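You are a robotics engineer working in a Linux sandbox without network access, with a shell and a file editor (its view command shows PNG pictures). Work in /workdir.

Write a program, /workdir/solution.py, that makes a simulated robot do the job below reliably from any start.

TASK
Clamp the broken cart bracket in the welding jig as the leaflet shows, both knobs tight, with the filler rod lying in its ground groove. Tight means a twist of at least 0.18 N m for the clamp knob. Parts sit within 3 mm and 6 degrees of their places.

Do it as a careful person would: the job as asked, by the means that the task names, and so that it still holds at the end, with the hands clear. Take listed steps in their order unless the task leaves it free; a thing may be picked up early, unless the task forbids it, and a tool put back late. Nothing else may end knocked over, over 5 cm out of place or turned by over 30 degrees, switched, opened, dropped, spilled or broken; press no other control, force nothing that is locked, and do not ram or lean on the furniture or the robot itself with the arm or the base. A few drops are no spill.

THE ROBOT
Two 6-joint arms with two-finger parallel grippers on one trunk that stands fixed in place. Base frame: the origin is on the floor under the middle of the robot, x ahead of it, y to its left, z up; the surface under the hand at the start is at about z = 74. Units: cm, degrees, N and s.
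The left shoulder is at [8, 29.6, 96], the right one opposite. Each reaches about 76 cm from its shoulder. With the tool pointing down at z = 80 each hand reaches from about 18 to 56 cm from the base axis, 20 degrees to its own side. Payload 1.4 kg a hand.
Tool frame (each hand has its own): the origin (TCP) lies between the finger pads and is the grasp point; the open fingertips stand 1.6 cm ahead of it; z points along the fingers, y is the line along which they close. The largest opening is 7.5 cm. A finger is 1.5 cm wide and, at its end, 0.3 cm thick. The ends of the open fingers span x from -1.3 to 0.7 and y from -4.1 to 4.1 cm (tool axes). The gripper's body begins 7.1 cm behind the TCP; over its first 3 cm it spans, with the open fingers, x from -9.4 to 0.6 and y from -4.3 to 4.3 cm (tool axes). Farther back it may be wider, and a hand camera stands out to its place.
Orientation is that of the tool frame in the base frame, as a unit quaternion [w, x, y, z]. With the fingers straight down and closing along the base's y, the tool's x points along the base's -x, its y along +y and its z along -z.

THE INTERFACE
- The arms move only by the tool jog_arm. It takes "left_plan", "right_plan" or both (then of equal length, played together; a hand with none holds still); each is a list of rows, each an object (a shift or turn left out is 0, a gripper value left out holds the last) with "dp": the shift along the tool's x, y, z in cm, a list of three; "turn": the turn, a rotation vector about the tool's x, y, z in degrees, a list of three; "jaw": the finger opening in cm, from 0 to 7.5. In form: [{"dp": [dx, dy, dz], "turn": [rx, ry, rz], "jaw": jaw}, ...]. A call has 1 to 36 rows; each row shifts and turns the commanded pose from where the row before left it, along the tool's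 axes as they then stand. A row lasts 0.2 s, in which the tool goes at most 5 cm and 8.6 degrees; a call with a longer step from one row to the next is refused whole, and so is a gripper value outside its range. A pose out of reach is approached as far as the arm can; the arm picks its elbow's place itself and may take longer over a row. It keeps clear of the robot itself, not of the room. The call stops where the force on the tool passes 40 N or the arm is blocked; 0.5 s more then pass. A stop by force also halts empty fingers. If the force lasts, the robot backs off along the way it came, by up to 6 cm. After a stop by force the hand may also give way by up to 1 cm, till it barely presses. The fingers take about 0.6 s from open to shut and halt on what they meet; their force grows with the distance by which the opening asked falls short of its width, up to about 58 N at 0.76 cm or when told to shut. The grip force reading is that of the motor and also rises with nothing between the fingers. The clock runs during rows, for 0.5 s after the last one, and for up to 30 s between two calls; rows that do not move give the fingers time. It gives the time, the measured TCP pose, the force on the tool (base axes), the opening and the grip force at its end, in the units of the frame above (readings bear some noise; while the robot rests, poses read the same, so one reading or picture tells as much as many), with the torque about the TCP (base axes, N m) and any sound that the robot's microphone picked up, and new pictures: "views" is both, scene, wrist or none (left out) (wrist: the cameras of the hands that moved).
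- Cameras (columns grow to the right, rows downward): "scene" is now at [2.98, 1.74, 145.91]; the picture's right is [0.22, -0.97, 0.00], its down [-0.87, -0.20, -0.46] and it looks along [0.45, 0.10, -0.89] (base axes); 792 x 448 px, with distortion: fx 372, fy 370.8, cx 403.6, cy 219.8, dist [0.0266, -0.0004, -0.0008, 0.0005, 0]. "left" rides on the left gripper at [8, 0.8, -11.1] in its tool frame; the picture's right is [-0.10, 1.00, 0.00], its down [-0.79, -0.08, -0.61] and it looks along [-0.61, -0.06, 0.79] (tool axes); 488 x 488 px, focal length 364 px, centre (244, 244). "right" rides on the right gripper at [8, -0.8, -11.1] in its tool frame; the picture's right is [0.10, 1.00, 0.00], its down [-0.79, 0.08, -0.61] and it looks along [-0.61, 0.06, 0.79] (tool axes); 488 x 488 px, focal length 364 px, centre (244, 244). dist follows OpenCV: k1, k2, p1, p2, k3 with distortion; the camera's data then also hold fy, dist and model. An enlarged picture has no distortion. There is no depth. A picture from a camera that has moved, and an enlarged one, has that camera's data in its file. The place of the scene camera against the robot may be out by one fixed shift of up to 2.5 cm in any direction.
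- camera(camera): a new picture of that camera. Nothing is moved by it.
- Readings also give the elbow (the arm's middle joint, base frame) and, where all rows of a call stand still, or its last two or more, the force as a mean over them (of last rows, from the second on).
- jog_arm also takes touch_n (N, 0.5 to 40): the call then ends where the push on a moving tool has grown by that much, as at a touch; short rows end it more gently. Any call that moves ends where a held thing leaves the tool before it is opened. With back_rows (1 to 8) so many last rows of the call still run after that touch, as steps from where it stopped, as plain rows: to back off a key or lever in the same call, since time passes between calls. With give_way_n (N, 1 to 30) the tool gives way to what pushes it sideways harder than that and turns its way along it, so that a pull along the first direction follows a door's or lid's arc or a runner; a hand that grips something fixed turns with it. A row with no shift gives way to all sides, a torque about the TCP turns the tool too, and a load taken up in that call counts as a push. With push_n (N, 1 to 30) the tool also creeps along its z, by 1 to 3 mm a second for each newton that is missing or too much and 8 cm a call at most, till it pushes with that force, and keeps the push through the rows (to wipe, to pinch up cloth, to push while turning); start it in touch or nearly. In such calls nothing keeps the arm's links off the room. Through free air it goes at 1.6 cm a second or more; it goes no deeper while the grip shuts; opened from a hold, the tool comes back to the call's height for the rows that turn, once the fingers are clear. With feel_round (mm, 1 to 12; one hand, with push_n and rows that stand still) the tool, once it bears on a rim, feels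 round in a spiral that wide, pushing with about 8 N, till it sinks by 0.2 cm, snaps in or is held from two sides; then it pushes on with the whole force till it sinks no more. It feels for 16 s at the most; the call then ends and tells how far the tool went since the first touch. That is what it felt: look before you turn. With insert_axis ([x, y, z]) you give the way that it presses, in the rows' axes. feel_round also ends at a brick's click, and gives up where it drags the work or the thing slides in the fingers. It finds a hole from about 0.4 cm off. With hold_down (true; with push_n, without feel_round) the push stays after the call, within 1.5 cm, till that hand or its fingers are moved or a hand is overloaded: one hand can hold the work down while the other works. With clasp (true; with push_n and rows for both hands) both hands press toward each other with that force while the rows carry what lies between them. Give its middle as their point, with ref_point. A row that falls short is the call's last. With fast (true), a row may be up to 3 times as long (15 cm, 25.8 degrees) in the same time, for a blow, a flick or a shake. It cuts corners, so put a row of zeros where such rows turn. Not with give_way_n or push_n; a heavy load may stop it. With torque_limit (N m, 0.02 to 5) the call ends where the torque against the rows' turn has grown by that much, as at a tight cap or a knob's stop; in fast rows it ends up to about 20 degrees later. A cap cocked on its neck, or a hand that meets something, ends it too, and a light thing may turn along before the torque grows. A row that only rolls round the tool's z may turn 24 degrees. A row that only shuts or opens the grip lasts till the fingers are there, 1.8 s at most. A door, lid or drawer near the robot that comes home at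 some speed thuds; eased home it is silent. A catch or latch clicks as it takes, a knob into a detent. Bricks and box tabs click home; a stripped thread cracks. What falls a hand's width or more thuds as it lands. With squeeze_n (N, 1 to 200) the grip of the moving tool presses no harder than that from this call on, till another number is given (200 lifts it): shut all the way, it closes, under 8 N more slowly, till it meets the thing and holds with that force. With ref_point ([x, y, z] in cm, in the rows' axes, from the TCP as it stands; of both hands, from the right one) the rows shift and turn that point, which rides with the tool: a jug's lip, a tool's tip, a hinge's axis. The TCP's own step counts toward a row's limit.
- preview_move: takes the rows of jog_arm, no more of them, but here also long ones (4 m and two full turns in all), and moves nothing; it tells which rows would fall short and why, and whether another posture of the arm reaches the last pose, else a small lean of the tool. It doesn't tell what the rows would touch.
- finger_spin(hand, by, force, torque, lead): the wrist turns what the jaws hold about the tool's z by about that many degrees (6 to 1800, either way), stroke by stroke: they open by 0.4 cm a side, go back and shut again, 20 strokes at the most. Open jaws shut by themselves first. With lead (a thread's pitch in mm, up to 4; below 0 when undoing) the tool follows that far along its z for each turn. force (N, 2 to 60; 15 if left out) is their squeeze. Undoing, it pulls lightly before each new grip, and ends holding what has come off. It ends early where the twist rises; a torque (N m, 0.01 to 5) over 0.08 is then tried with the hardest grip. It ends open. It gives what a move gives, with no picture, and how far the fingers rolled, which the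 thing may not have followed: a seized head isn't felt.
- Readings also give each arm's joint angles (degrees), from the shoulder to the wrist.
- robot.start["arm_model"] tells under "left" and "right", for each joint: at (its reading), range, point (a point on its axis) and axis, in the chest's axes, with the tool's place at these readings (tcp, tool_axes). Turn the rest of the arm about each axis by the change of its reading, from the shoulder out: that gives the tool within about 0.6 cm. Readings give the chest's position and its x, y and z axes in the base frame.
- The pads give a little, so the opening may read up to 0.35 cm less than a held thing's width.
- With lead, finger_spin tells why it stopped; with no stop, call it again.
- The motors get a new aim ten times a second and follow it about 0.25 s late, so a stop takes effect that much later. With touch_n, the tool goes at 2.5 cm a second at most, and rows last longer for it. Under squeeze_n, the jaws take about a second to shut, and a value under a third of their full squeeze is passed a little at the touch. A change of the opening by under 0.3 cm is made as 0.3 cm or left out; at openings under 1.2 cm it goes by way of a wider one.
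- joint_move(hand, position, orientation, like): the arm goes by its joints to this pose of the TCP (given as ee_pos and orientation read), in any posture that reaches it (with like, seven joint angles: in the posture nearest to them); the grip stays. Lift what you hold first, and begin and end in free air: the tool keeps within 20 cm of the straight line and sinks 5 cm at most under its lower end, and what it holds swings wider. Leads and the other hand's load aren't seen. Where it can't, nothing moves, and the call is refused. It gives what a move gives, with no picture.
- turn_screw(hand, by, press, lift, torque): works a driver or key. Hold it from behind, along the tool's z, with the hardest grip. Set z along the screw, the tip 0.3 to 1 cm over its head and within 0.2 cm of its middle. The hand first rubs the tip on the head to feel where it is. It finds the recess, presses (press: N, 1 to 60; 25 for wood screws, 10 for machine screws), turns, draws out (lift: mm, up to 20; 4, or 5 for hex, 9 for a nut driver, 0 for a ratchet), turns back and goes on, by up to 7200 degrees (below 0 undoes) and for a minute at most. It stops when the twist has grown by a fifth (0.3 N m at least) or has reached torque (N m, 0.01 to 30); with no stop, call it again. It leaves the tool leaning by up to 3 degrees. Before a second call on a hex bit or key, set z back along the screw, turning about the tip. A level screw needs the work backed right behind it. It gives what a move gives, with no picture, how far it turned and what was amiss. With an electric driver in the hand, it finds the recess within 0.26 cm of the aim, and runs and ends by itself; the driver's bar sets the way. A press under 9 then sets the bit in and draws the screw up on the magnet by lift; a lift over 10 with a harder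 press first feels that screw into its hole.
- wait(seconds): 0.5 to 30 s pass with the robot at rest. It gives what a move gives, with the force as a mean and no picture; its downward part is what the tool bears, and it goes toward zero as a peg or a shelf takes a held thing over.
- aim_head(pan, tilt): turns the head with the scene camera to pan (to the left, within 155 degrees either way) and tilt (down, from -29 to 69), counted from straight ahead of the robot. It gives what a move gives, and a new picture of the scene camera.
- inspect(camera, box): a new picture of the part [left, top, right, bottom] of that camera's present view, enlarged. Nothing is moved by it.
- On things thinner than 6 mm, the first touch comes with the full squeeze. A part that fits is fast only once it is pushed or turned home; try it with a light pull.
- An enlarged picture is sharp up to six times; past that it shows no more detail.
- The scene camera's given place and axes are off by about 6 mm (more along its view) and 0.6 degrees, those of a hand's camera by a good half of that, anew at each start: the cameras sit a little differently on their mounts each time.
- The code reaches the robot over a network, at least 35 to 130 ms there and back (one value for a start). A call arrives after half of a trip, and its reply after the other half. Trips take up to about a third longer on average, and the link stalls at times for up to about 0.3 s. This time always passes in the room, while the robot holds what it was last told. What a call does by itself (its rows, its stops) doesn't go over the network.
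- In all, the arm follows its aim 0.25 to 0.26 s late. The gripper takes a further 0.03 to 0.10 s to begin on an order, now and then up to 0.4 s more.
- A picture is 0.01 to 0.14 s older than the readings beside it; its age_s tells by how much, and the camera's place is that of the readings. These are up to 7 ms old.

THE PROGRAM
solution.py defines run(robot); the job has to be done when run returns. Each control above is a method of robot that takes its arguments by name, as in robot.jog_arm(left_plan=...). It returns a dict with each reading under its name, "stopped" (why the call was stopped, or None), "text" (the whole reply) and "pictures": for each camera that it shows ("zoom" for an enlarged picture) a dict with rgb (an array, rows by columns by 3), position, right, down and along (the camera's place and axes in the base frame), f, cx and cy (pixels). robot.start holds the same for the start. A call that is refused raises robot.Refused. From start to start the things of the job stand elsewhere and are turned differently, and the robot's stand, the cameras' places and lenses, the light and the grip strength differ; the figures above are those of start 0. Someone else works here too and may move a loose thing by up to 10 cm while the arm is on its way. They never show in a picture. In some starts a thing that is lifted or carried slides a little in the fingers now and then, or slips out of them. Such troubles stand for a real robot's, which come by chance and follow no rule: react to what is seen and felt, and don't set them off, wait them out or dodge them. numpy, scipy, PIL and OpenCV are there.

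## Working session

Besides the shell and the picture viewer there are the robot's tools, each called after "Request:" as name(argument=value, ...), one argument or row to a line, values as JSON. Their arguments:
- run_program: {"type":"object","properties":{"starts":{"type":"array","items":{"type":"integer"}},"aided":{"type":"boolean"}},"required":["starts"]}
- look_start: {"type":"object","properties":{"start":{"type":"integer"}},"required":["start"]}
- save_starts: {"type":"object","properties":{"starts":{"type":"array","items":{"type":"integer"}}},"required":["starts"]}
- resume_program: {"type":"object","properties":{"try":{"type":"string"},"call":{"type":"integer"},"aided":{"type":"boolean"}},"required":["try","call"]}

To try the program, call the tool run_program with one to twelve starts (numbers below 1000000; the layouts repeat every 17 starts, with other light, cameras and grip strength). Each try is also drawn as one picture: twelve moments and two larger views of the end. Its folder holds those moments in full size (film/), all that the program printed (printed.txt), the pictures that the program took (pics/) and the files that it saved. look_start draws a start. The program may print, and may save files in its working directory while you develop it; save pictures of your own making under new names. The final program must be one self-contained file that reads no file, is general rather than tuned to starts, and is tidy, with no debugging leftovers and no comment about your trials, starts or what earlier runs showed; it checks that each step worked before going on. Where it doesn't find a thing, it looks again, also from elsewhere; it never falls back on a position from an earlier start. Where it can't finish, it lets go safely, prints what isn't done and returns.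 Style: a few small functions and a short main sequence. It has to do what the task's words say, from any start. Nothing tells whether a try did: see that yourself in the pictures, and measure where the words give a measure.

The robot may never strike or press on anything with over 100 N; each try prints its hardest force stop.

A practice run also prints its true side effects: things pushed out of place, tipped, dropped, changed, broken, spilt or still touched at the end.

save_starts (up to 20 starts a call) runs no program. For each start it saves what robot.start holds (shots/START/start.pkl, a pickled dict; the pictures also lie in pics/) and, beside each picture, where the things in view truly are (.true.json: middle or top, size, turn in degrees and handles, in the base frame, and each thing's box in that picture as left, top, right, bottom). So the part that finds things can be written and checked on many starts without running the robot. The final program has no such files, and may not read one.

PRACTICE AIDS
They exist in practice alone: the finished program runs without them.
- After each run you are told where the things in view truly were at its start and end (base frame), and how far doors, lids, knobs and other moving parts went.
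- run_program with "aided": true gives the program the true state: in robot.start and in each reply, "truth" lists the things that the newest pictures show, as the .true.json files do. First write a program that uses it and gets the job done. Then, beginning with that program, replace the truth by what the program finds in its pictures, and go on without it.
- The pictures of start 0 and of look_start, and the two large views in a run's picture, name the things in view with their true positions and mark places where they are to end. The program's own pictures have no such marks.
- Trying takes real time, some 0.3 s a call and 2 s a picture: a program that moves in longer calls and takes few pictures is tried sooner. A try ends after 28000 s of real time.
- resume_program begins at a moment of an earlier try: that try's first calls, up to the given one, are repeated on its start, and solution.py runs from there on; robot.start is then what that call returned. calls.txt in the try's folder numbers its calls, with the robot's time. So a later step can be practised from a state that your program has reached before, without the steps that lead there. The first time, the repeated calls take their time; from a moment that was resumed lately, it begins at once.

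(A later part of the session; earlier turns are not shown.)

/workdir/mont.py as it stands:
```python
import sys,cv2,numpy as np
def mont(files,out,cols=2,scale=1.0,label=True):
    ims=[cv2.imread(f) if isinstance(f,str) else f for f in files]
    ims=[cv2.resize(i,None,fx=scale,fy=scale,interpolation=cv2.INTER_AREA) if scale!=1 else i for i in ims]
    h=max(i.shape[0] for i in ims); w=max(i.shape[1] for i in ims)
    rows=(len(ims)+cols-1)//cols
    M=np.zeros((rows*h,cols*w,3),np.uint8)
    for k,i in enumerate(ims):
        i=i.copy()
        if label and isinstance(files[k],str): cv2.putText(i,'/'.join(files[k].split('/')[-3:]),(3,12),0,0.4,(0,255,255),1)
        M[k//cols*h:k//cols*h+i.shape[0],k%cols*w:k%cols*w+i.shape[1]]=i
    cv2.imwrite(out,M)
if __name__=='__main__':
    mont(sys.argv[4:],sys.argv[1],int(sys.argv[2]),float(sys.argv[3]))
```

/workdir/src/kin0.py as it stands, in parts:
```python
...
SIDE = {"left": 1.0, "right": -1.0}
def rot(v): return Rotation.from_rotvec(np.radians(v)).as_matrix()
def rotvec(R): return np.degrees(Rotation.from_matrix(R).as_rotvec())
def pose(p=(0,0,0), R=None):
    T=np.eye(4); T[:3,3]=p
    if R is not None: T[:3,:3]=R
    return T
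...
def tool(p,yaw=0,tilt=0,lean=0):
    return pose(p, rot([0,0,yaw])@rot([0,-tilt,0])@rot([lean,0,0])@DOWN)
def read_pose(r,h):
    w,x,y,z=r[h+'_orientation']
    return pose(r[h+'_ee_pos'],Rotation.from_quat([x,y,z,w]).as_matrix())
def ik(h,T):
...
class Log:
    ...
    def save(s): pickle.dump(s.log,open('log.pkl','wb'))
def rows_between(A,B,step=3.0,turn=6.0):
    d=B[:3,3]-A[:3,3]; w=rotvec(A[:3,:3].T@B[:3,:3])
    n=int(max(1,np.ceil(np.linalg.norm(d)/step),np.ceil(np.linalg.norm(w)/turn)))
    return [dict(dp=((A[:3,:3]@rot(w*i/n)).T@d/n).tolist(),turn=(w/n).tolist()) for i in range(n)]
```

```bash
cd /workdir; ls runs; R=$(ls -d runs/*start13); ls $R $R/pics; cat $R/printed.txt $R/calls.txt; python3 mont.py v/a.png 2 1 $R/pics/001_scene.png $R/pics/00[2-5]_zoom.png
```

```text
002_start0
003_start0
004_start0
004_start13
runs/004_start13:
calls.txt
film
film.png
log.pkl
pics
printed.txt
solution.py

runs/004_start13/pics:
000_left.json
000_left.png
000_right.json
000_right.png
000_scene.json
000_scene.png
002_scene.json
002_scene.png
003_zoom.json
003_zoom.png
004_zoom.json
004_zoom.png
005_zoom.json
005_zoom.png
006_zoom.json
006_zoom.png
clock: 1.8
left_ee_pos: [18.05, 34.14, 101.06]
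left_orientation: [0.0, -0.002, 1.0, 0.003]
left_wrist_force: [0.3, 0.2, 1.1]
left_moment: [-0.03, 0.0, 0.02]
left_width: 7.5
left_grasp_force: 0.0
left_joint angles: [-13.9, -22.0, 0.0, 115.2, 86.6, 90.3, -13.8]
left_elbow: [-1.6, 28.1, 120.51]
right_ee_pos: [18.06, -33.98, 100.87]
right_orientation: [0.0, 0.001, 1.0, -0.002]
right_wrist_force: [0.5, -1.1, 0.4]
right_moment: [0.03, 0.0, 0.05]
right_width: 7.5
right_grasp_force: 0.0
right_joint angles: [-13.4, -22.0, 0.0, 115.6, 86.3, 90.2, -13.4]
right_elbow: [-1.7, -28.21, 120.52]
left joints allow a turn about the tool's z of: [40.0, -70.0]
right joints allow a turn about the tool's z of: [80.0, -40.0]
chest position: [0.0, 0.01, 95.99]
chest axes: [[1.0, 0.0, 0.0], [0.0, 1.0, 0.0], [0.0, 0.0, 1.0]]
head pan, tilt: [-0.6, 59.8]
3.24 times; it has an f, cx and cy of its own (447, 792, 3)
3.24 times; it has an f, cx and cy of its own (447, 792, 3)
3.24 times; it has an f, cx and cy of its own (447, 792, 3)
3.24 times; it has an f, cx and cy of its own (447, 792, 3)
1 1.8 s jog_arm
2 2.9 s aim_head
3 3.0 s inspect
4 3.1 s inspect
5 3.2 s inspect
6 3.3 s inspect[ WARN:0@0.011] global loadsave.cpp:275 findDecoder imread_('runs/004_start13/pics/001_scene.png'): can't open/read file: check file path/integrity
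Traceback (most recent call last):
  File "/workdir/mont.py", line 14, in <module>
    mont(sys.argv[4:],sys.argv[1],int(sys.argv[2]),float(sys.argv[3]))
    ~~~~^^^^^^^^^^^^^^^^^^^^^^^^^^^^^^^^^^^^^^^^^^^^^^^^^^^^^^^^^^^^^^
  File "/workdir/mont.py", line 5, in mont
    h=max(i.shape[0] for i in ims); w=max(i.shape[1] for i in ims)
  File "/workdir/mont.py", line 5, in <genexpr>
    h=max(i.shape[0] for i in ims); w=max(i.shape[1] for i in ims)
          ^^^^^^^
AttributeError: 'NoneType' object has no attribute 'shape'
```

```bash
cd /workdir && cat > /tmp/t.py <<'E'
import json,numpy as np
np.set_printoptions(precision=2,suppress=True,linewidth=150)
def bp(f,u,v,z):
    c=json.load(open(f)); d=np.array(c['along'])+np.array(c['right'])*(u-c['cx'])/c['f']+np.array(c['down'])*(v-c['cy'])/c['f']
    p=np.array(c['position']); return p+d*(z-p[2])/d[2]
f='runs/002_start0/pics/003_zoom.json'
for n,u,v,z in [('scr',149,73,75.8),('scr',641,166,75.8),('scr',96,259,75.8),('scr',617,364,75.8),('boss',193,191,76.4),('boss',550,263,76.4),('studb',295,161,75.6),('studb',467,195,75.6),('dowb',306,116,75.6),('dowb',478,148,75.6),('pock',345,172,75.6),('pock',414,186,75.6),('pock',321,284,75.6),('pock',393,297,75.6),('heelh',745,243,76.8),('heelh',748,411,76.8),('knob',598,28,76.3)]:
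    print(n,bp(f,u,v,z))
f='runs/003_start0/pics/009_zoom.json'
print([bp(f,u,v,76) for u,v in[(303,185),(499,195),(296,283),(495,292)]])
E
python3 /tmp/t.py; R=runs/004_start13;python3 mont.py v/a.png 2 0.8 $R/pics/002_scene.png $R/pics/00[3-6]_zoom.png
```

```text
scr [48.61 14.27 75.8 ]
scr [ 48.67 -10.55  75.8 ]
scr [37.72 14.25 75.8 ]
scr [ 37.77 -10.54  75.8 ]
boss [42.06 10.5  76.4 ]
boss [41.98 -6.79 76.4 ]
studb [45.29  6.07 75.6 ]
studb [45.26 -2.48 75.6 ]
dowb [47.98  6.05 75.6 ]
dowb [48.04 -2.61 75.6 ]
pock [45.22  3.56 75.6 ]
pock [45.19  0.12 75.6 ]
pock [38.9   3.55 75.6 ]
pock [38.98  0.11 75.6 ]
heelh [ 44.87 -15.59  76.8 ]
heelh [ 36.28 -16.34  76.8 ]
knob [56.05 -7.5  76.3 ]
[array([32.63,  3.58, 76.  ]), array([32.3 , -2.44, 76.  ]), array([29.5 ,  3.71, 76.  ]), array([29.21, -2.27, 76.  ])]
```

View /workdir/v/a.png

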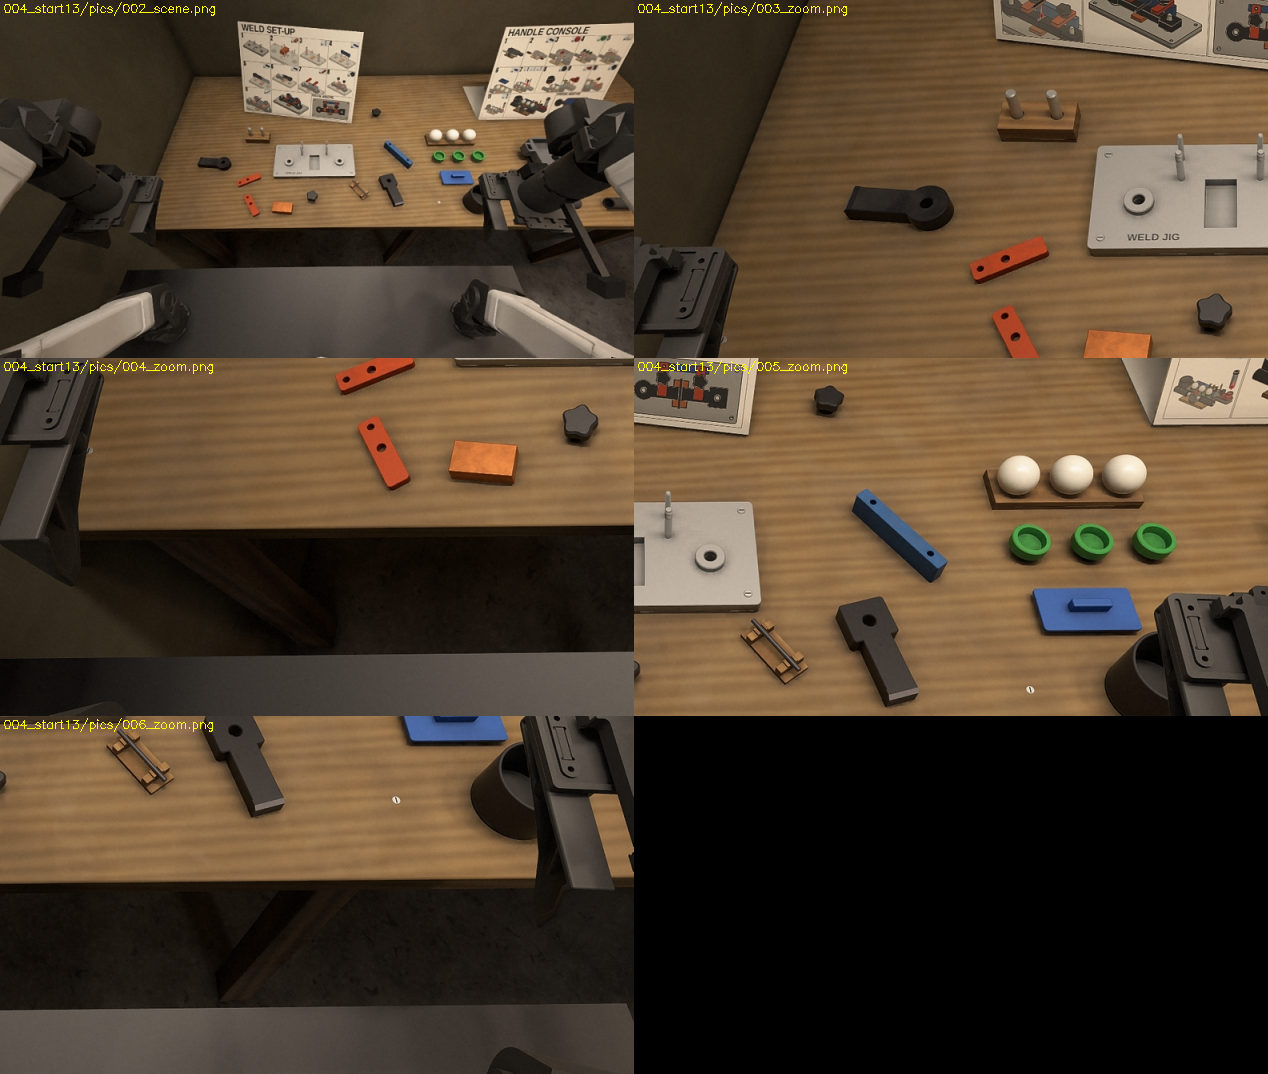

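```bash
cd /workdir && cat src/kin0.py > solution.py && cat >> solution.py <<'E'
def go(robot,r,h,T,views=None,jaw=None):
    rows=rows_between(read_pose(r,h),T)
    if jaw is not None: rows[0]['jaw']=jaw
    k={'views':views} if views else {}
    return robot.jog_arm(**{h+'_plan':rows+[{}]},**k)
def run(robot):
    robot=Log(robot)
    r=robot.start
    for h in SIDE: r=go(robot,r,h,tool([18,34*SIDE[h],101]))
    r=robot.aim_head(pan=0,tilt=58)
    r=robot.inspect(camera='scene',box=[310,160,480,260])
    for h in SIDE:
        s=SIDE[h]
        r=go(robot,r,h,tool([36,2+8*s,94],-20*s,15))
        for p,yaw,tilt,lean in [([43,2,88],0,15,0),([43,2,88],-30,15,0),([43,2,88],-60,15,0),([43,2,88],-90,15,0),([43,2,86],-60,25,0),([43,2,86],-30,30,0),([43,2,85],0,30,0),([43,2,85],30,15,0),([43,2,85],60,5,0),([42,8,85],60,0,0),([42,8,85],0,5,0),([38,8,88],0,0,0),([38,8,90],-30,10,0),([34,8,90],-20,20,0),([48,2,88],-30,25,0),([46,6,85],-10,20,0),([43,2,88],0,15,0)]:
            p=[p[0],2+(p[1]-2)*s,p[2]]
            T=tool(p,yaw*s,tilt,lean)
            if ik(h,T) is None: continue
            r=go(robot,r,h,T,'wrist')
        robot.inspect(camera=h,box=[122,60,366,304])
        robot.inspect(camera=h,box=[60,122,428,304])
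        if h=='right':
            for i in range(3): r=robot.jog_arm(right_plan=[{}])
            for ax in range(3):
                for sg in (1,-1):
                    for i in range(6):
                        d=np.zeros(3); d[ax]=0.08*sg
                        r=robot.jog_arm(right_plan=[dict(dp=(read_pose(r,h)[:3,:3].T@d).tolist())],**({'views':'wrist'} if i%2 else {}))
        for jaw in (5,3,1.2,0,7.5):
            r=robot.jog_arm(**{h+'_plan':[dict(jaw=jaw),{},{}]},views='wrist')
        r=go(robot,r,h,tool([36,2+8*s,94],-20*s,15))
        r=go(robot,r,h,tool([18,34*s,101]))
    robot.save()
E
```

```text
(no output)
```

Request:
run_program(
  starts=[0],
)

```text
start 0: the program crashed; ended at 5 s after 4 calls; force stops 0; side effects: none; picture: runs/005_start0/film.png
truly, at the start (base frame, cm): backing block middle [31.6, 0.7, 75.0], turned 177.0 degrees; heel bar middle [41.0, -15.5, 75.4], turned -175.0 degrees; locating pin middle [37.3, 23.4, 77.2], turned -73.0 degrees; locating pin middle [38.6, 19.2, 77.2], turned -73.0 degrees; round bracket half middle [57.0, 23.2, 75.0], turned 96.0 degrees; square bracket half middle [63.1, -30.6, 75.0], turned -112.0 degrees; clamp strap middle [37.5, 41.2, 74.5], turned 102.0 degrees; clamp strap middle [24.4, 6.3, 74.5], turned -57.0 degrees; filler rod middle [39.8, -21.3, 75.6], turned -73.0 degrees; clamp knob middle [37.0, -29.0, 75.1], turned 79.0 degrees; clamp knob middle [56.5, -7.3, 75.1], turned -80.0 degrees; drink holder middle [27.5, -48.8, 76.8], turned -90.0 degrees; console lid middle [36.5, -44.5, 75.2], turned -90.0 degrees; ball cup middle [44.5, -40.5, 75.1], turned -90.0 degrees; ball cup middle [44.5, -47.1, 75.1], turned -90.0 degrees; pin block middle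 [37.9, 21.3, 75.1], turned -73.0 degrees
truly, at the end (base frame, cm): backing block middle [31.6, 0.7, 75.0], turned 177.0 degrees; heel bar middle [41.0, -15.5, 75.4], turned -175.0 degrees; locating pin middle [37.3, 23.4, 77.2], turned -73.0 degrees; locating pin middle [38.6, 19.2, 77.2], turned -73.0 degrees; round bracket half middle [57.0, 23.2, 75.0], turned 96.0 degrees; square bracket half middle [63.1, -30.6, 75.0], turned -112.0 degrees; clamp strap middle [37.5, 41.2, 74.5], turned 102.0 degrees; clamp strap middle [24.4, 6.3, 74.5], turned -57.0 degrees; filler rod middle [39.8, -21.3, 75.6], turned -73.0 degrees; clamp knob middle [37.0, -29.0, 75.1], turned 79.0 degrees; clamp knob middle [56.5, -7.3, 75.1], turned -80.0 degrees; drink holder middle [27.5, -48.8, 76.8], turned -90.0 degrees; console lid middle [36.5, -44.5, 75.2], turned -90.0 degrees; pin block middle [37.9, 21.3, 75.1], turned -73.0 degrees; rod rest middle [39.8, -21.3, 74.8], turned -73.0 degrees; ball cup middle [44.5, -40.5, 75.1], turned -90.0 degrees
Traceback (most recent call last):
  File "solution.py", line 59, in run
    r=go(robot,r,h,tool([36,2+8*s,94],-20*s,15))
  File "solution.py", line 47, in go
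    rows=rows_between(read_pose(r,h),T)
                      ~~~~~~~~~^^^^^
  File "solution.py", line 15, in read_pose
    w,x,y,z=r[h+'_orientation']
            ~^^^^^^^^^^^^^^^^^^
KeyError: 'left_orientation'
```

```bash
cd /workdir; R=runs/005_start0; cat > /tmp/t.py <<'E'
exec(open('src/kin0.py').read())
np.set_printoptions(precision=2,suppress=True,linewidth=170)
L=pickle.load(open('runs/005_start0/log.pkl','rb'))
last={h:read_pose(L[0][2],h) for h in SIDE}; cmd=dict(last)
for i,(n,k,r) in enumerate(L):
    if n=='jog_arm':
        h='left' if 'left_plan' in k else 'right'
        T=last[h].copy();C=cmd[h].copy()
        for row in k[h+'_plan']:
            D=pose(row.get('dp',[0,0,0]),rot(row.get('turn',[0,0,0]))); T=T@D; C=C@D
        M=read_pose(r,h)
        if i>22: print(i,h[0],M[:3,3],'e_meas',M[:3,3]-T[:3,3],rotvec(M[:3,:3]@T[:3,:3].T),'e_cmd',M[:3,3]-C[:3,3],r[h+'_wrist_force'],r[h+'_width'],r['stopped'] or '')
        last[h]=M;cmd[h]=C
    elif n=='inspect': print(i,r['text'])
E
python3 /tmp/t.py
```

```text
Traceback (most recent call last):
  File "/tmp/t.py", line 3, in <module>
    L=pickle.load(open('runs/005_start0/log.pkl','rb'))
                  ~~~~^^^^^^^^^^^^^^^^^^^^^^^^^^^^^^^^
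FileNotFoundError: [Errno 2] No such file or directory: 'runs/005_start0/log.pkl'
```

```bash
cd /workdir && sed -i "s/    r=robot.inspect(camera='scene',box=\[310/    robot.inspect(camera='scene',box=[310/" solution.py; sed -i 's/005_start0/006_start0/' /tmp/t.py
```

```text
(no output)
```

Request:
run_program(
  starts=[0],
  aided=true,
)

```text
start 0: the program ran to its end; ended at 131 s after 97 calls; force stops 0; side effects: none; picture: runs/006_start0/film.png
truly, at the start (base frame, cm): backing block middle [31.6, 0.7, 75.0], turned 177.0 degrees; heel bar middle [41.0, -15.5, 75.4], turned -175.0 degrees; locating pin middle [37.3, 23.4, 77.2], turned -73.0 degrees; locating pin middle [38.6, 19.2, 77.2], turned -73.0 degrees; round bracket half middle [57.0, 23.2, 75.0], turned 96.0 degrees; square bracket half middle [63.1, -30.6, 75.0], turned -112.0 degrees; clamp strap middle [37.5, 41.2, 74.5], turned 102.0 degrees; clamp strap middle [24.4, 6.3, 74.5], turned -57.0 degrees; filler rod middle [39.8, -21.3, 75.6], turned -73.0 degrees; clamp knob middle [37.0, -29.0, 75.1], turned 79.0 degrees; clamp knob middle [56.5, -7.3, 75.1], turned -80.0 degrees; drink holder middle [27.5, -48.8, 76.8], turned -90.0 degrees; console lid middle [36.5, -44.5, 75.2], turned -90.0 degrees; ball cup middle [44.5, -40.5, 75.1], turned -90.0 degrees; ball cup middle [44.5, -47.1, 75.1], turned -90.0 degrees; pin block middle [37.9, 21.3, 75.1], turned -73.0 degrees
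truly, at the end (base frame, cm): backing block middle [31.6, 0.7, 75.0], turned 177.0 degrees; heel bar middle [41.0, -15.5, 75.4], turned -175.0 degrees; locating pin middle [37.3, 23.4, 77.2], turned -73.0 degrees; locating pin middle [38.6, 19.2, 77.2], turned -73.0 degrees; round bracket half middle [57.0, 23.2, 75.0], turned 96.0 degrees; square bracket half middle [63.1, -30.6, 75.0], turned -112.0 degrees; clamp strap middle [37.5, 41.2, 74.5], turned 102.0 degrees; clamp strap middle [24.4, 6.3, 74.5], turned -57.0 degrees; filler rod middle [39.8, -21.3, 75.6], turned -73.0 degrees; clamp knob middle [37.0, -29.0, 75.1], turned 79.0 degrees; clamp knob middle [56.5, -7.3, 75.1], turned -80.0 degrees; drink holder middle [27.5, -48.8, 76.8], turned -90.0 degrees; console lid middle [36.5, -44.5, 75.2], turned -90.0 degrees; pin block middle [37.9, 21.3, 75.1], turned -73.0 degrees; rod rest middle [39.8, -21.3, 74.8], turned -73.0 degrees; ball cup middle [44.5, -40.5, 75.1], turned -90.0 degrees
```

```bash
cd /workdir; python3 /tmp/t.py | cut -c1-150 | sed 's/  */ /g' | head -75
```

```text
4 4.46 times; it has an f, cx and cy of its own
23 2.00 times; it has an f, cx and cy of its own
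24 1.33 times; it has an f, cx and cy of its own
25 l [42.91 2.01 88.01] e_meas [ 0.02 0.09 -0.03] [-0.02 0.11 0.11] e_cmd [-0.11 -0.06 -0.12] [-0.6, 0.2, -0.2] 5.0 
26 l [42.92 2.01 88.05] e_meas [0.01 0. 0.04] [0. 0. 0.] e_cmd [-0.1 -0.06 -0.08] [-0.4, 0.3, 0.1] 3.0 
27 l [42.92 2.01 88.05] e_meas [0. 0. 0.] [0. 0. 0.] e_cmd [-0.1 -0.06 -0.08] [-0.4, 0.4, -0.2] 1.2 
28 l [42.92 2.01 88.05] e_meas [0. 0. 0.] [0. 0. 0.] e_cmd [-0.1 -0.06 -0.08] [0.2, 0.2, -0.8] 0.0 
29 l [42.92 2.01 88.05] e_meas [0. 0. 0.] [0. 0. 0.] e_cmd [-0.1 -0.06 -0.08] [-0.1, -0.2, -0.4] 7.5 
30 l [35.96 10.02 93.99] e_meas [-0.04 0.02 -0.01] [0.41 0.12 0.3 ] e_cmd [-0.13 -0.03 -0.08] [0.9, -0.5, -0.1] 7.5 
31 l [ 18.41 34.15 100.82] e_meas [ 0.41 0.15 -0.18] [-0.34 -0.23 -0.46] e_cmd [ 0.18 -0.02 -0.04] [-0.5, 0.0, -1.0] 7.5 
32 r [36.02 -5.79 94.02] e_meas [-0.02 0.23 -0.04] [ 0.29 -0.01 0.02] e_cmd [-0.04 0.13 0.06] [-0.3, -1.3, -0.3] 7.5 
33 r [43.08 2.05 87.97] e_meas [ 0.08 0.05 -0.03] [-0.24 -0.17 0.08] e_cmd [0.02 0.24 0.09] [-1.5, -1.5, -0.7] 7.5 
34 r [42.94 1.81 87.87] e_meas [-0.06 -0.19 -0.13] [-0.32 0.18 -0.47] e_cmd [-0.04 0.05 -0.04] [-0.1, 0.7, -0.2] 7.5 
35 r [42.99 1.98 88.02] e_meas [-0.01 -0.02 0.02] [-0.18 -0.24 0.12] e_cmd [-0.05 0.03 -0.02] [-0.9, -0.2, -0.2] 7.5 
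36 r [43.02 2.03 88.05] e_meas [0.02 0.03 0.05] [ 0.36 -0.26 0.13] e_cmd [-0.03 0.06 0.03] [-1.3, -2.5, -0.2] 7.5 
37 r [42.91 2.04 85.81] e_meas [-0.09 0.04 -0.19] [-0.09 0.64 0.43] e_cmd [-0.1 0.1 -0.16] [1.8, 2.2, -0.6] 7.5 
38 r [43.02 1.91 86.09] e_meas [ 0.02 -0.09 0.09] [-0.16 -0.16 -0.17] e_cmd [-0.08 0.01 -0.08] [-0.1, -0.4, -0.3] 7.5 
39 r [43.04 2.03 85.14] e_meas [0.04 0.03 0.14] [ 0.28 -0.13 -0.16] e_cmd [-0.04 0.04 0.06] [-0.1, -0.9, 0.8] 7.5 
40 r [43.1 2.04 84.99] e_meas [ 0.1 0.04 -0.01] [ 0.06 -0.47 0.23] e_cmd [0.06 0.08 0.05] [-3.0, -1.9, -0.3] 7.5 
41 r [42.91 1.87 84.8 ] e_meas [-0.09 -0.13 -0.2 ] [-0.26 0.51 -0.08] e_cmd [-0.03 -0.05 -0.15] [-2.4, -2.0, -0.8] 7.5 
42 r [42.13 -4.08 84.96] e_meas [ 0.13 -0.08 -0.04] [ 0.02 0.26 -0.51] e_cmd [ 0.13 -0.14 -0.17] [1.2, 0.6, -0.2] 7.5 
43 r [41.9 -3.87 85.09] e_meas [-0.1 0.13 0.09] [ 0.1 -0.16 0.35] e_cmd [ 0.03 -0.01 -0.08] [-1.9, -2.3, -0.6] 7.5 
44 r [38.04 -4.03 87.79] e_meas [ 0.04 -0.03 -0.21] [-0.23 -0.34 0.11] e_cmd [ 0.07 -0.04 -0.3 ] [-0.6, 0.0, -1.4] 7.5 
45 r [37.92 -4.03 90.13] e_meas [-0.08 -0.03 0.13] [-0.03 0.38 -0.21] e_cmd [-0.03 -0.06 -0.17] [1.0, 0.8, -0.2] 7.5 
46 r [33.91 -4.03 89.99] e_meas [-0.09 -0.03 -0.01] [0.22 0.27 0.39] e_cmd [-0.12 -0.09 -0.17] [1.2, 1.5, 0.2] 7.5 
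47 r [48.37 2.1 88.09] e_meas [0.37 0.1 0.09] [ 0.24 -0.65 -0.3 ] e_cmd [ 0.2 0.1 -0.16] [-2.3, -2.7, 0.1] 7.5 
48 r [45.73 -2.02 85.1 ] e_meas [-0.27 -0.02 0.1 ] [-0.1 0.46 0.24] e_cmd [-0.04 0.09 -0.09] [-0.1, 0.4, -0.9] 7.5 
49 r [43.16 1.96 88.25] e_meas [ 0.16 -0.04 0.25] [-0.1 -0.29 -0.13] e_cmd [0.1 0.03 0.17] [-2.2, -2.7, -0.6] 7.5 
50 2.00 times; it has an f, cx and cy of its own
51 1.33 times; it has an f, cx and cy of its own
52 r [43.16 1.97 88.26] e_meas [0. 0.01 0.01] [0. 0. 0.] e_cmd [0.1 0.04 0.18] [-2.0, -0.8, -0.2] 7.5 
53 r [43.16 1.97 88.26] e_meas [0. 0. 0.] [0. 0. 0.] e_cmd [0.1 0.04 0.18] [-2.1, -0.8, -0.8] 7.5 
54 r [43.17 1.97 88.26] e_meas [0.01 0. 0. ] [0. 0. 0.] e_cmd [0.11 0.04 0.18] [-2.0, -1.5, -0.7] 7.5 
55 r [43.23 1.98 88.19] e_meas [-0.02 0.01 -0.07] [0. 0. 0.] e_cmd [0.09 0.05 0.11] [-0.4, -2.2, 0.1] 7.5 
56 r [43.23 1.98 88.2 ] e_meas [-0.08 0. 0.01] [0. 0. 0.] e_cmd [0.01 0.05 0.12] [-0.5, -1.1, -0.2] 7.5 
57 r [43.38 2.02 88.1 ] e_meas [ 0.07 0.04 -0.1 ] [ 0.02 -0. -0.11] e_cmd [0.08 0.09 0.02] [1.6, 2.1, 0.0] 7.5 
58 r [43.47 2.02 88.12] e_meas [0.01 0. 0.02] [0. 0. 0.] e_cmd [0.09 0.09 0.04] [-1.0, -1.1, 0.3] 7.5 
59 r [43.47 2.02 88.11] e_meas [-0.08 0. -0.01] [0. 0. 0.] e_cmd [0.01 0.09 0.03] [-0.4, -0.5, 0.2] 7.5 
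60 r [43.53 1.99 88.08] e_meas [-0.02 -0.03 -0.03] [ 0.02 -0. -0.11] e_cmd [-0.01 0.06 0. ] [-1.7, -1.6, -0.4] 7.5 
61 r [43.39 1.94 87.89] e_meas [-0.06 -0.05 -0.19] [-0.24 0.34 0.08] e_cmd [-0.07 0.01 -0.19] [0.6, 1.6, 0.2] 7.5 
62 r [43.29 1.92 87.86] e_meas [-0.02 -0.02 -0.03] [-0.13 0. 0.1 ] e_cmd [-0.09 -0.01 -0.22] [1.5, 1.6, -0.1] 7.5 
63 r [43.22 1.9 87.87] e_meas [ 0.01 -0.02 0.01] [0. 0.01 0. ] e_cmd [-0.08 -0.03 -0.21] [2.6, 2.1, -0.5] 7.5 
64 r [43.17 1.88 87.85] e_meas [ 0.03 -0.02 -0.02] [0. 0. 0.] e_cmd [-0.05 -0.05 -0.23] [0.9, 1.1, 0.3] 7.5 
65 r [43.09 1.93 87.84] e_meas [ 0. 0.05 -0.01] [0. 0. 0.] e_cmd [-0.05 -0. -0.24] [1.3, 1.4, -0.7] 7.5 
66 r [43.04 1.91 87.85] e_meas [ 0.03 -0.02 0.01] [0.1 0. 0.13] e_cmd [-0.02 -0.02 -0.23] [1.8, 0.6, 0.6] 7.5 
67 r [43.04 1.91 87.85] e_meas [ 0. -0.08 0. ] [0. 0. 0.] e_cmd [-0.02 -0.1 -0.23] [1.9, 1.5, 0.6] 7.5 
68 r [43.07 2.06 87.98] e_meas [0.03 0.07 0.13] [ 0.13 -0.24 -0.1 ] e_cmd [ 0.01 -0.03 -0.1 ] [-0.8, -1.3, -0.5] 7.5 
69 r [43.07 2.09 88.02] e_meas [ 0. -0.05 0.04] [ 0.11 -0. 0.02] e_cmd [ 0.01 -0.08 -0.06] [-1.2, -1.0, -0.9] 7.5 
70 r [43.09 2.36 87.99] e_meas [ 0.02 0.19 -0.03] [0. 0. 0.] e_cmd [ 0.03 0.11 -0.09] [-2.2, -2.8, 0.4] 7.5 
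71 r [43.15 2.4 88.09] e_meas [ 0.06 -0.04 0.1 ] [ 0.11 -0. 0.02] e_cmd [0.09 0.07 0.01] [-1.9, -1.6, -0.9] 7.5 
72 r [43.15 2.4 88.1 ] e_meas [ 0. -0.08 0.01] [0. 0. 0.] e_cmd [ 0.09 -0.01 0.02] [-0.9, -0.8, 0.6] 7.5 
73 r [43.15 2.4 88.1 ] e_meas [0. 0.08 0. ] [0. 0. 0.] e_cmd [0.09 0.07 0.02] [-1.4, -1.6, -0.9] 7.5 
74 r [43.02 2.3 87.94] e_meas [-0.13 -0.02 -0.16] [-0.23 0.23 -0.03] e_cmd [-0.04 0.05 -0.14] [2.0, 1.7, 0.8] 7.5 
75 r [43.05 2.2 87.91] e_meas [ 0.03 -0.02 -0.03] [-0.1 0.01 -0.13] e_cmd [-0.01 0.03 -0.17] [0.7, 1.2, 0.7] 7.5 
76 r [43.05 2.11 87.88] e_meas [ 0. -0.01 -0.03] [0. 0. 0.] e_cmd [-0.01 0.02 -0.2 ] [1.3, 1.9, 0.7] 7.5 
77 r [42.96 2.03 87.9 ] e_meas [-0.09 0. 0.02] [0. 0. 0.] e_cmd [-0.1 0.02 -0.18] [1.0, 1.2, -0.3] 7.5 
78 r [42.96 1.98 87.92] e_meas [0. 0.03 0.02] [ 0.01 -0.02 -0.11] e_cmd [-0.1 0.05 -0.16] [1.2, 1.1, 0.8] 7.5 
79 r [42.96 1.98 87.91] e_meas [ 0. 0. -0.09] [0. 0.01 0. ] e_cmd [-0.1 0.05 -0.25] [1.4, 1.2, 0.6] 7.5 
80 r [43.04 1.97 88.01] e_meas [ 0.08 -0.01 0.02] [ 0.11 -0.13 0.01] e_cmd [-0.02 0.04 -0.23] [-1.3, -1.4, -0.5] 7.5 
81 r [43. 2.04 88.13] e_meas [-0.04 0.07 0.04] [0. 0. 0.] e_cmd [-0.06 0.11 -0.19] [-0.4, -0.7, -0.7] 7.5 
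82 r [43.1 2.04 88.31] e_meas [0.1 0. 0.1] [ 0.11 -0.11 0.02] e_cmd [ 0.04 0.11 -0.09] [-0.7, -0.5, -0.4] 7.5 
83 r [43.1 2.04 88.32] e_meas [ 0. 0. -0.07] [0. 0. 0.] e_cmd [ 0.04 0.11 -0.16] [-1.2, -1.1, -0.8] 7.5 
84 r [43.09 2.04 88.44] e_meas [-0.01 0. 0.04] [0. 0. 0.] e_cmd [ 0.03 0.11 -0.12] [-1.4, -0.1, -1.4] 7.5 
85 r [43.05 2. 88.37] e_meas [-0.04 -0.04 0.01] [-0.11 0.11 -0.02] e_cmd [-0.01 0.07 -0.11] [0.7, 1.4, -0.1] 7.5 
86 r [43.08 1.95 88.36] e_meas [ 0.03 -0.05 0.07] [0. 0. 0.] e_cmd [ 0.02 0.02 -0.04] [0.2, -0.7, -0.1] 7.5 
87 r [43.1 1.98 88.32] e_meas [0.02 0.03 0.04] [0. 0. 0.] e_cmd [0.04 0.05 0. ] [-1.5, -1.4, -0.6] 7.5 
88 r [43.1 1.98 88.32] e_meas [0. 0. 0.08] [0. 0. 0.] e_cmd [0.04 0.05 0.08] [-0.9, -1.1, -0.9] 7.5 
89 r [43.12 1.92 88.13] e_meas [ 0.02 -0.06 -0.11] [0. 0. 0.] e_cmd [ 0.06 -0.01 -0.03] [-1.2, 0.2, 0.8] 7.5 
90 r [43.06 1.97 88.06] e_meas [-0.06 0.05 0.01] [-0.13 0.11 0.1 ] e_cmd [ 0. 0.04 -0.02] [-0.7, 0.4, 0.3] 7.5 
91 r [43.11 1.9 88.04] e_meas [ 0.05 -0.07 -0.02] [ 0.13 -0. -0.1 ] e_cmd [ 0.05 -0.03 -0.04] [-2.2, -0.1, 0.0] 5.0 
92 r [43.09 1.93 88.05] e_meas [-0.02 0.03 0.01] [0. 0. 0.] e_cmd [ 0.03 -0. -0.03] [-0.8, -0.2, -0.6] 3.0 
93 r [43.11 1.9 87.92] e_meas [ 0.02 -0.03 -0.13] [0. 0. 0.] e_cmd [ 0.05 -0.03 -0.16] [1.3, 1.5, 0.7] 1.2 
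94 r [43.09 1.95 87.97] e_meas [-0.02 0.05 0.05] [0. 0. 0.] e_cmd [ 0.03 0.02 -0.11] [-1.0, -0.2, -0.9] 0.0 
95 r [43.13 1.96 87.96] e_meas [ 0.04 0.01 -0.01] [-0. -0.11 0. ] e_cmd [ 0.07 0.03 -0.12] [0.0, 0.4, -0.1] 7.5 
96 r [35.94 -6.18 94.04] e_meas [-0.06 -0.18 0.04] [-0.09 -0.07 0.2 ] e_cmd [ 0.01 -0.14 -0.06] [-1.1, -0.1, -1.3] 7.5 
```

```bash
cd /workdir; R=runs/006_start0/pics; python3 mont.py v/a.png 3 1 $R/033_right.png $R/036_right.png $R/041_right.png $R/050_zoom.png $R/092_right.png $R/094_right.png; python3 -c "
import cv2;print(cv2.imread('$R/050_zoom.png').shape,cv2.imread('$R/051_zoom.png').shape)"; cat $R/050_zoom.json $R/051_zoom.json
```

```text
[ WARN:0@0.015] global loadsave.cpp:275 findDecoder imread_('runs/006_start0/pics/033_right.png'): can't open/read file: check file path/integrity
[ WARN:0@0.015] global loadsave.cpp:275 findDecoder imread_('runs/006_start0/pics/036_right.png'): can't open/read file: check file path/integrity
[ WARN:0@0.015] global loadsave.cpp:275 findDecoder imread_('runs/006_start0/pics/041_right.png'): can't open/read file: check file path/integrity
[ WARN:0@0.015] global loadsave.cpp:275 findDecoder imread_('runs/006_start0/pics/050_zoom.png'): can't open/read file: check file path/integrity
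[ WARN:0@0.015] global loadsave.cpp:275 findDecoder imread_('runs/006_start0/pics/092_right.png'): can't open/read file: check file path/integrity
Traceback (most recent call last):
  File "/workdir/mont.py", line 14, in <module>
    mont(sys.argv[4:],sys.argv[1],int(sys.argv[2]),float(sys.argv[3]))
    ~~~~^^^^^^^^^^^^^^^^^^^^^^^^^^^^^^^^^^^^^^^^^^^^^^^^^^^^^^^^^^^^^^
  File "/workdir/mont.py", line 5, in mont
    h=max(i.shape[0] for i in ims); w=max(i.shape[1] for i in ims)
  File "/workdir/mont.py", line 5, in <genexpr>
    h=max(i.shape[0] for i in ims); w=max(i.shape[1] for i in ims)
          ^^^^^^^
AttributeError: 'NoneType' object has no attribute 'shape'
[ WARN:0@0.013] global loadsave.cpp:275 findDecoder imread_('runs/006_start0/pics/050_zoom.png'): can't open/read file: check file path/integrity
Traceback (most recent call last):
  File "<string>", line 2, in <module>
    import cv2;print(cv2.imread('runs/006_start0/pics/050_zoom.png').shape,cv2.imread('runs/006_start0/pics/051_zoom.png').shape)
                     ^^^^^^^^^^^^^^^^^^^^^^^^^^^^^^^^^^^^^^^^^^^^^^^^^^^^^
AttributeError: 'NoneType' object has no attribute 'shape'
cat: runs/006_start0/pics/050_zoom.json: No such file or directory
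cat: runs/006_start0/pics/051_zoom.json: No such file or directory
```

View /workdir/v/a.png

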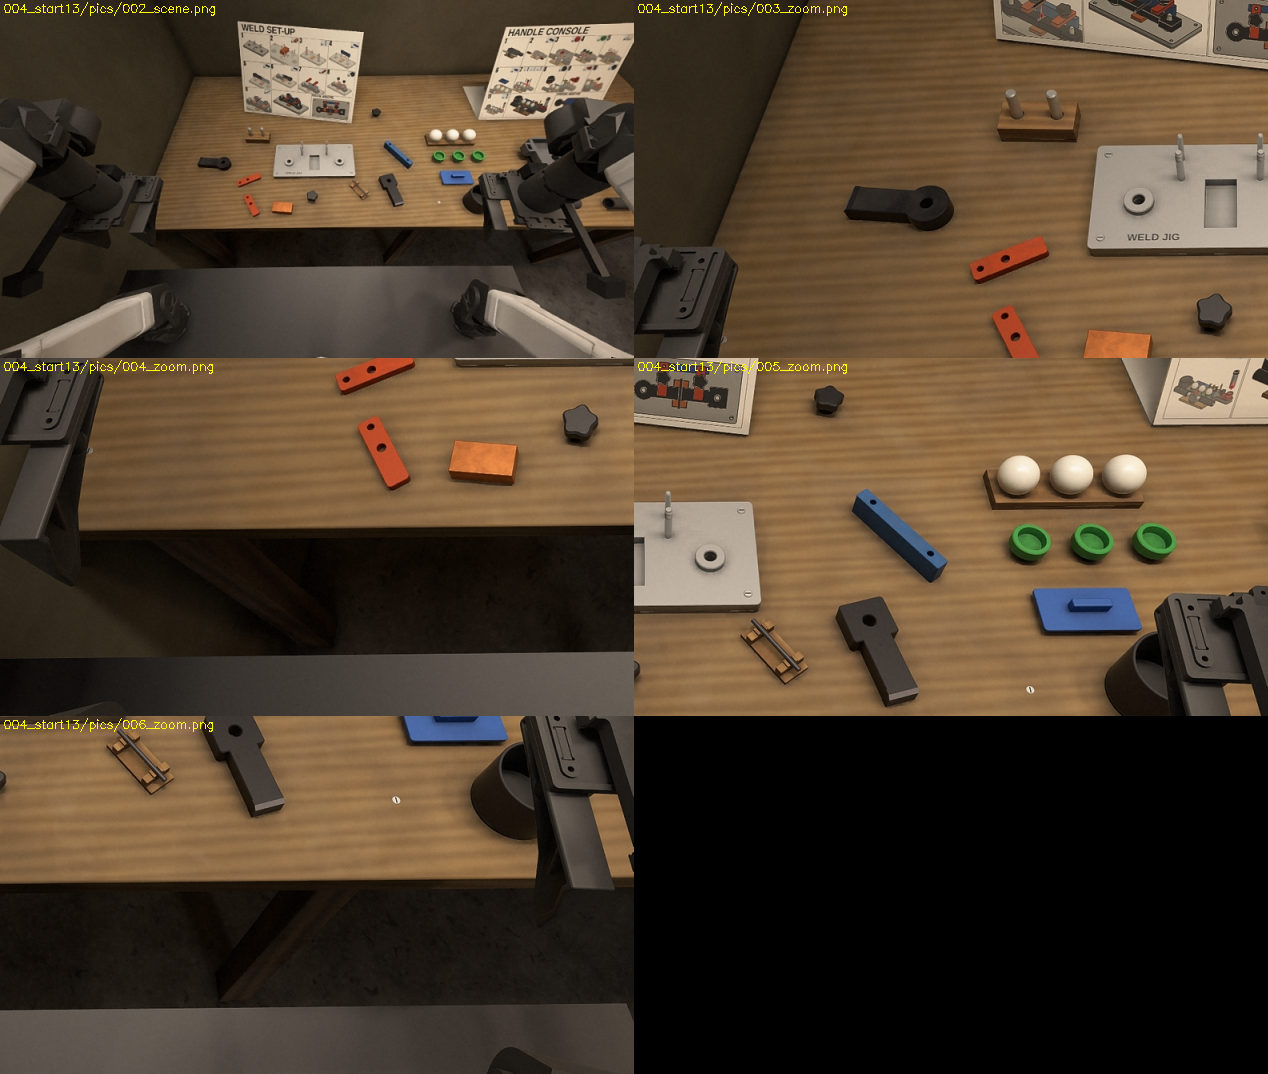

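```bash
cd /workdir; ls runs/006_start0/pics | grep png | tr '\n' ' '; du -sh runs/006_start0; df -h /workdir /tmp | cat
```

```text
000_left.png 000_right.png 000_scene.png 003_scene.png 004_zoom.png 006_left.png 008_left.png 009_left.png 010_left.png 012_left.png 013_left.png 014_left.png 016_left.png 017_left.png 018_left.png 020_left.png 021_left.png 022_left.png 024_left.png 025_left.png 026_left.png 028_left.png 029_zoom.png 030_zoom.png 031_left.png 032_left.png 033_left.png 035_left.png 036_left.png 042_right.png 043_right.png 044_right.png 046_right.png 047_right.png 048_right.png 050_right.png 051_right.png 052_right.png 054_right.png 055_right.png 056_right.png 058_right.png 059_right.png 060_right.png 062_right.png 063_right.png 064_zoom.png 065_zoom.png 071_right.png 073_right.png 075_right.png 078_right.png 080_right.png 082_right.png 084_right.png 087_right.png 089_right.png 091_right.png 094_right.png 096_right.png 098_right.png 100_right.png 103_right.png 105_right.png 107_right.png 109_right.png 110_right.png 112_right.png 113_right.png 114_right.png 115_right.png 29M	runs/006_start0
Filesystem      Size  Used Avail Use% Mounted on
/dev/vda        252G  1.5G   80G   2% /
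/dev/vda        252G  1.5G   80G   2% /
```

```bash
cd /workdir; cat > dev.py <<'E'
import pickle,glob,cv2,os,numpy as np
from mont import mont
np.set_printoptions(precision=2,suppress=True,linewidth=170)
def load(run,rgb=True):
    L=pickle.load(open(f'runs/{run}/log.pkl','rb'))
    files={}
    for f in sorted(glob.glob(f'runs/{run}/pics/*.png'),key=lambda f:int(os.path.basename(f).split('_')[0])):
        files.setdefault(f.split('_')[-1][:-4],[]).append(f)
    for e in L:
        if not isinstance(e[2],dict): continue
        for c,p in e[2].get('pictures',{}).items():
            p['file']=files[c].pop(0)
            if rgb: p['rgb']=cv2.imread(p['file'])[:,:,::-1].copy()
    return L
E
python3 - <<'E'
from dev import *
L=load('006_start0')
f=lambda i:list(L[i][2]['pictures'].values())[0]
mont([f(i)['file'] for i in (33,36,41,50,92,94)],'v/a.png',3)
for i in (50,51): print(f(i)['rgb'].shape,f(i)['f'],f(i)['cx'],f(i)['cy'])
E
```

```text
(488, 488, 3) 728.1 244.0 368.0
(488, 488, 3) 482.8 244.0 285.1
```

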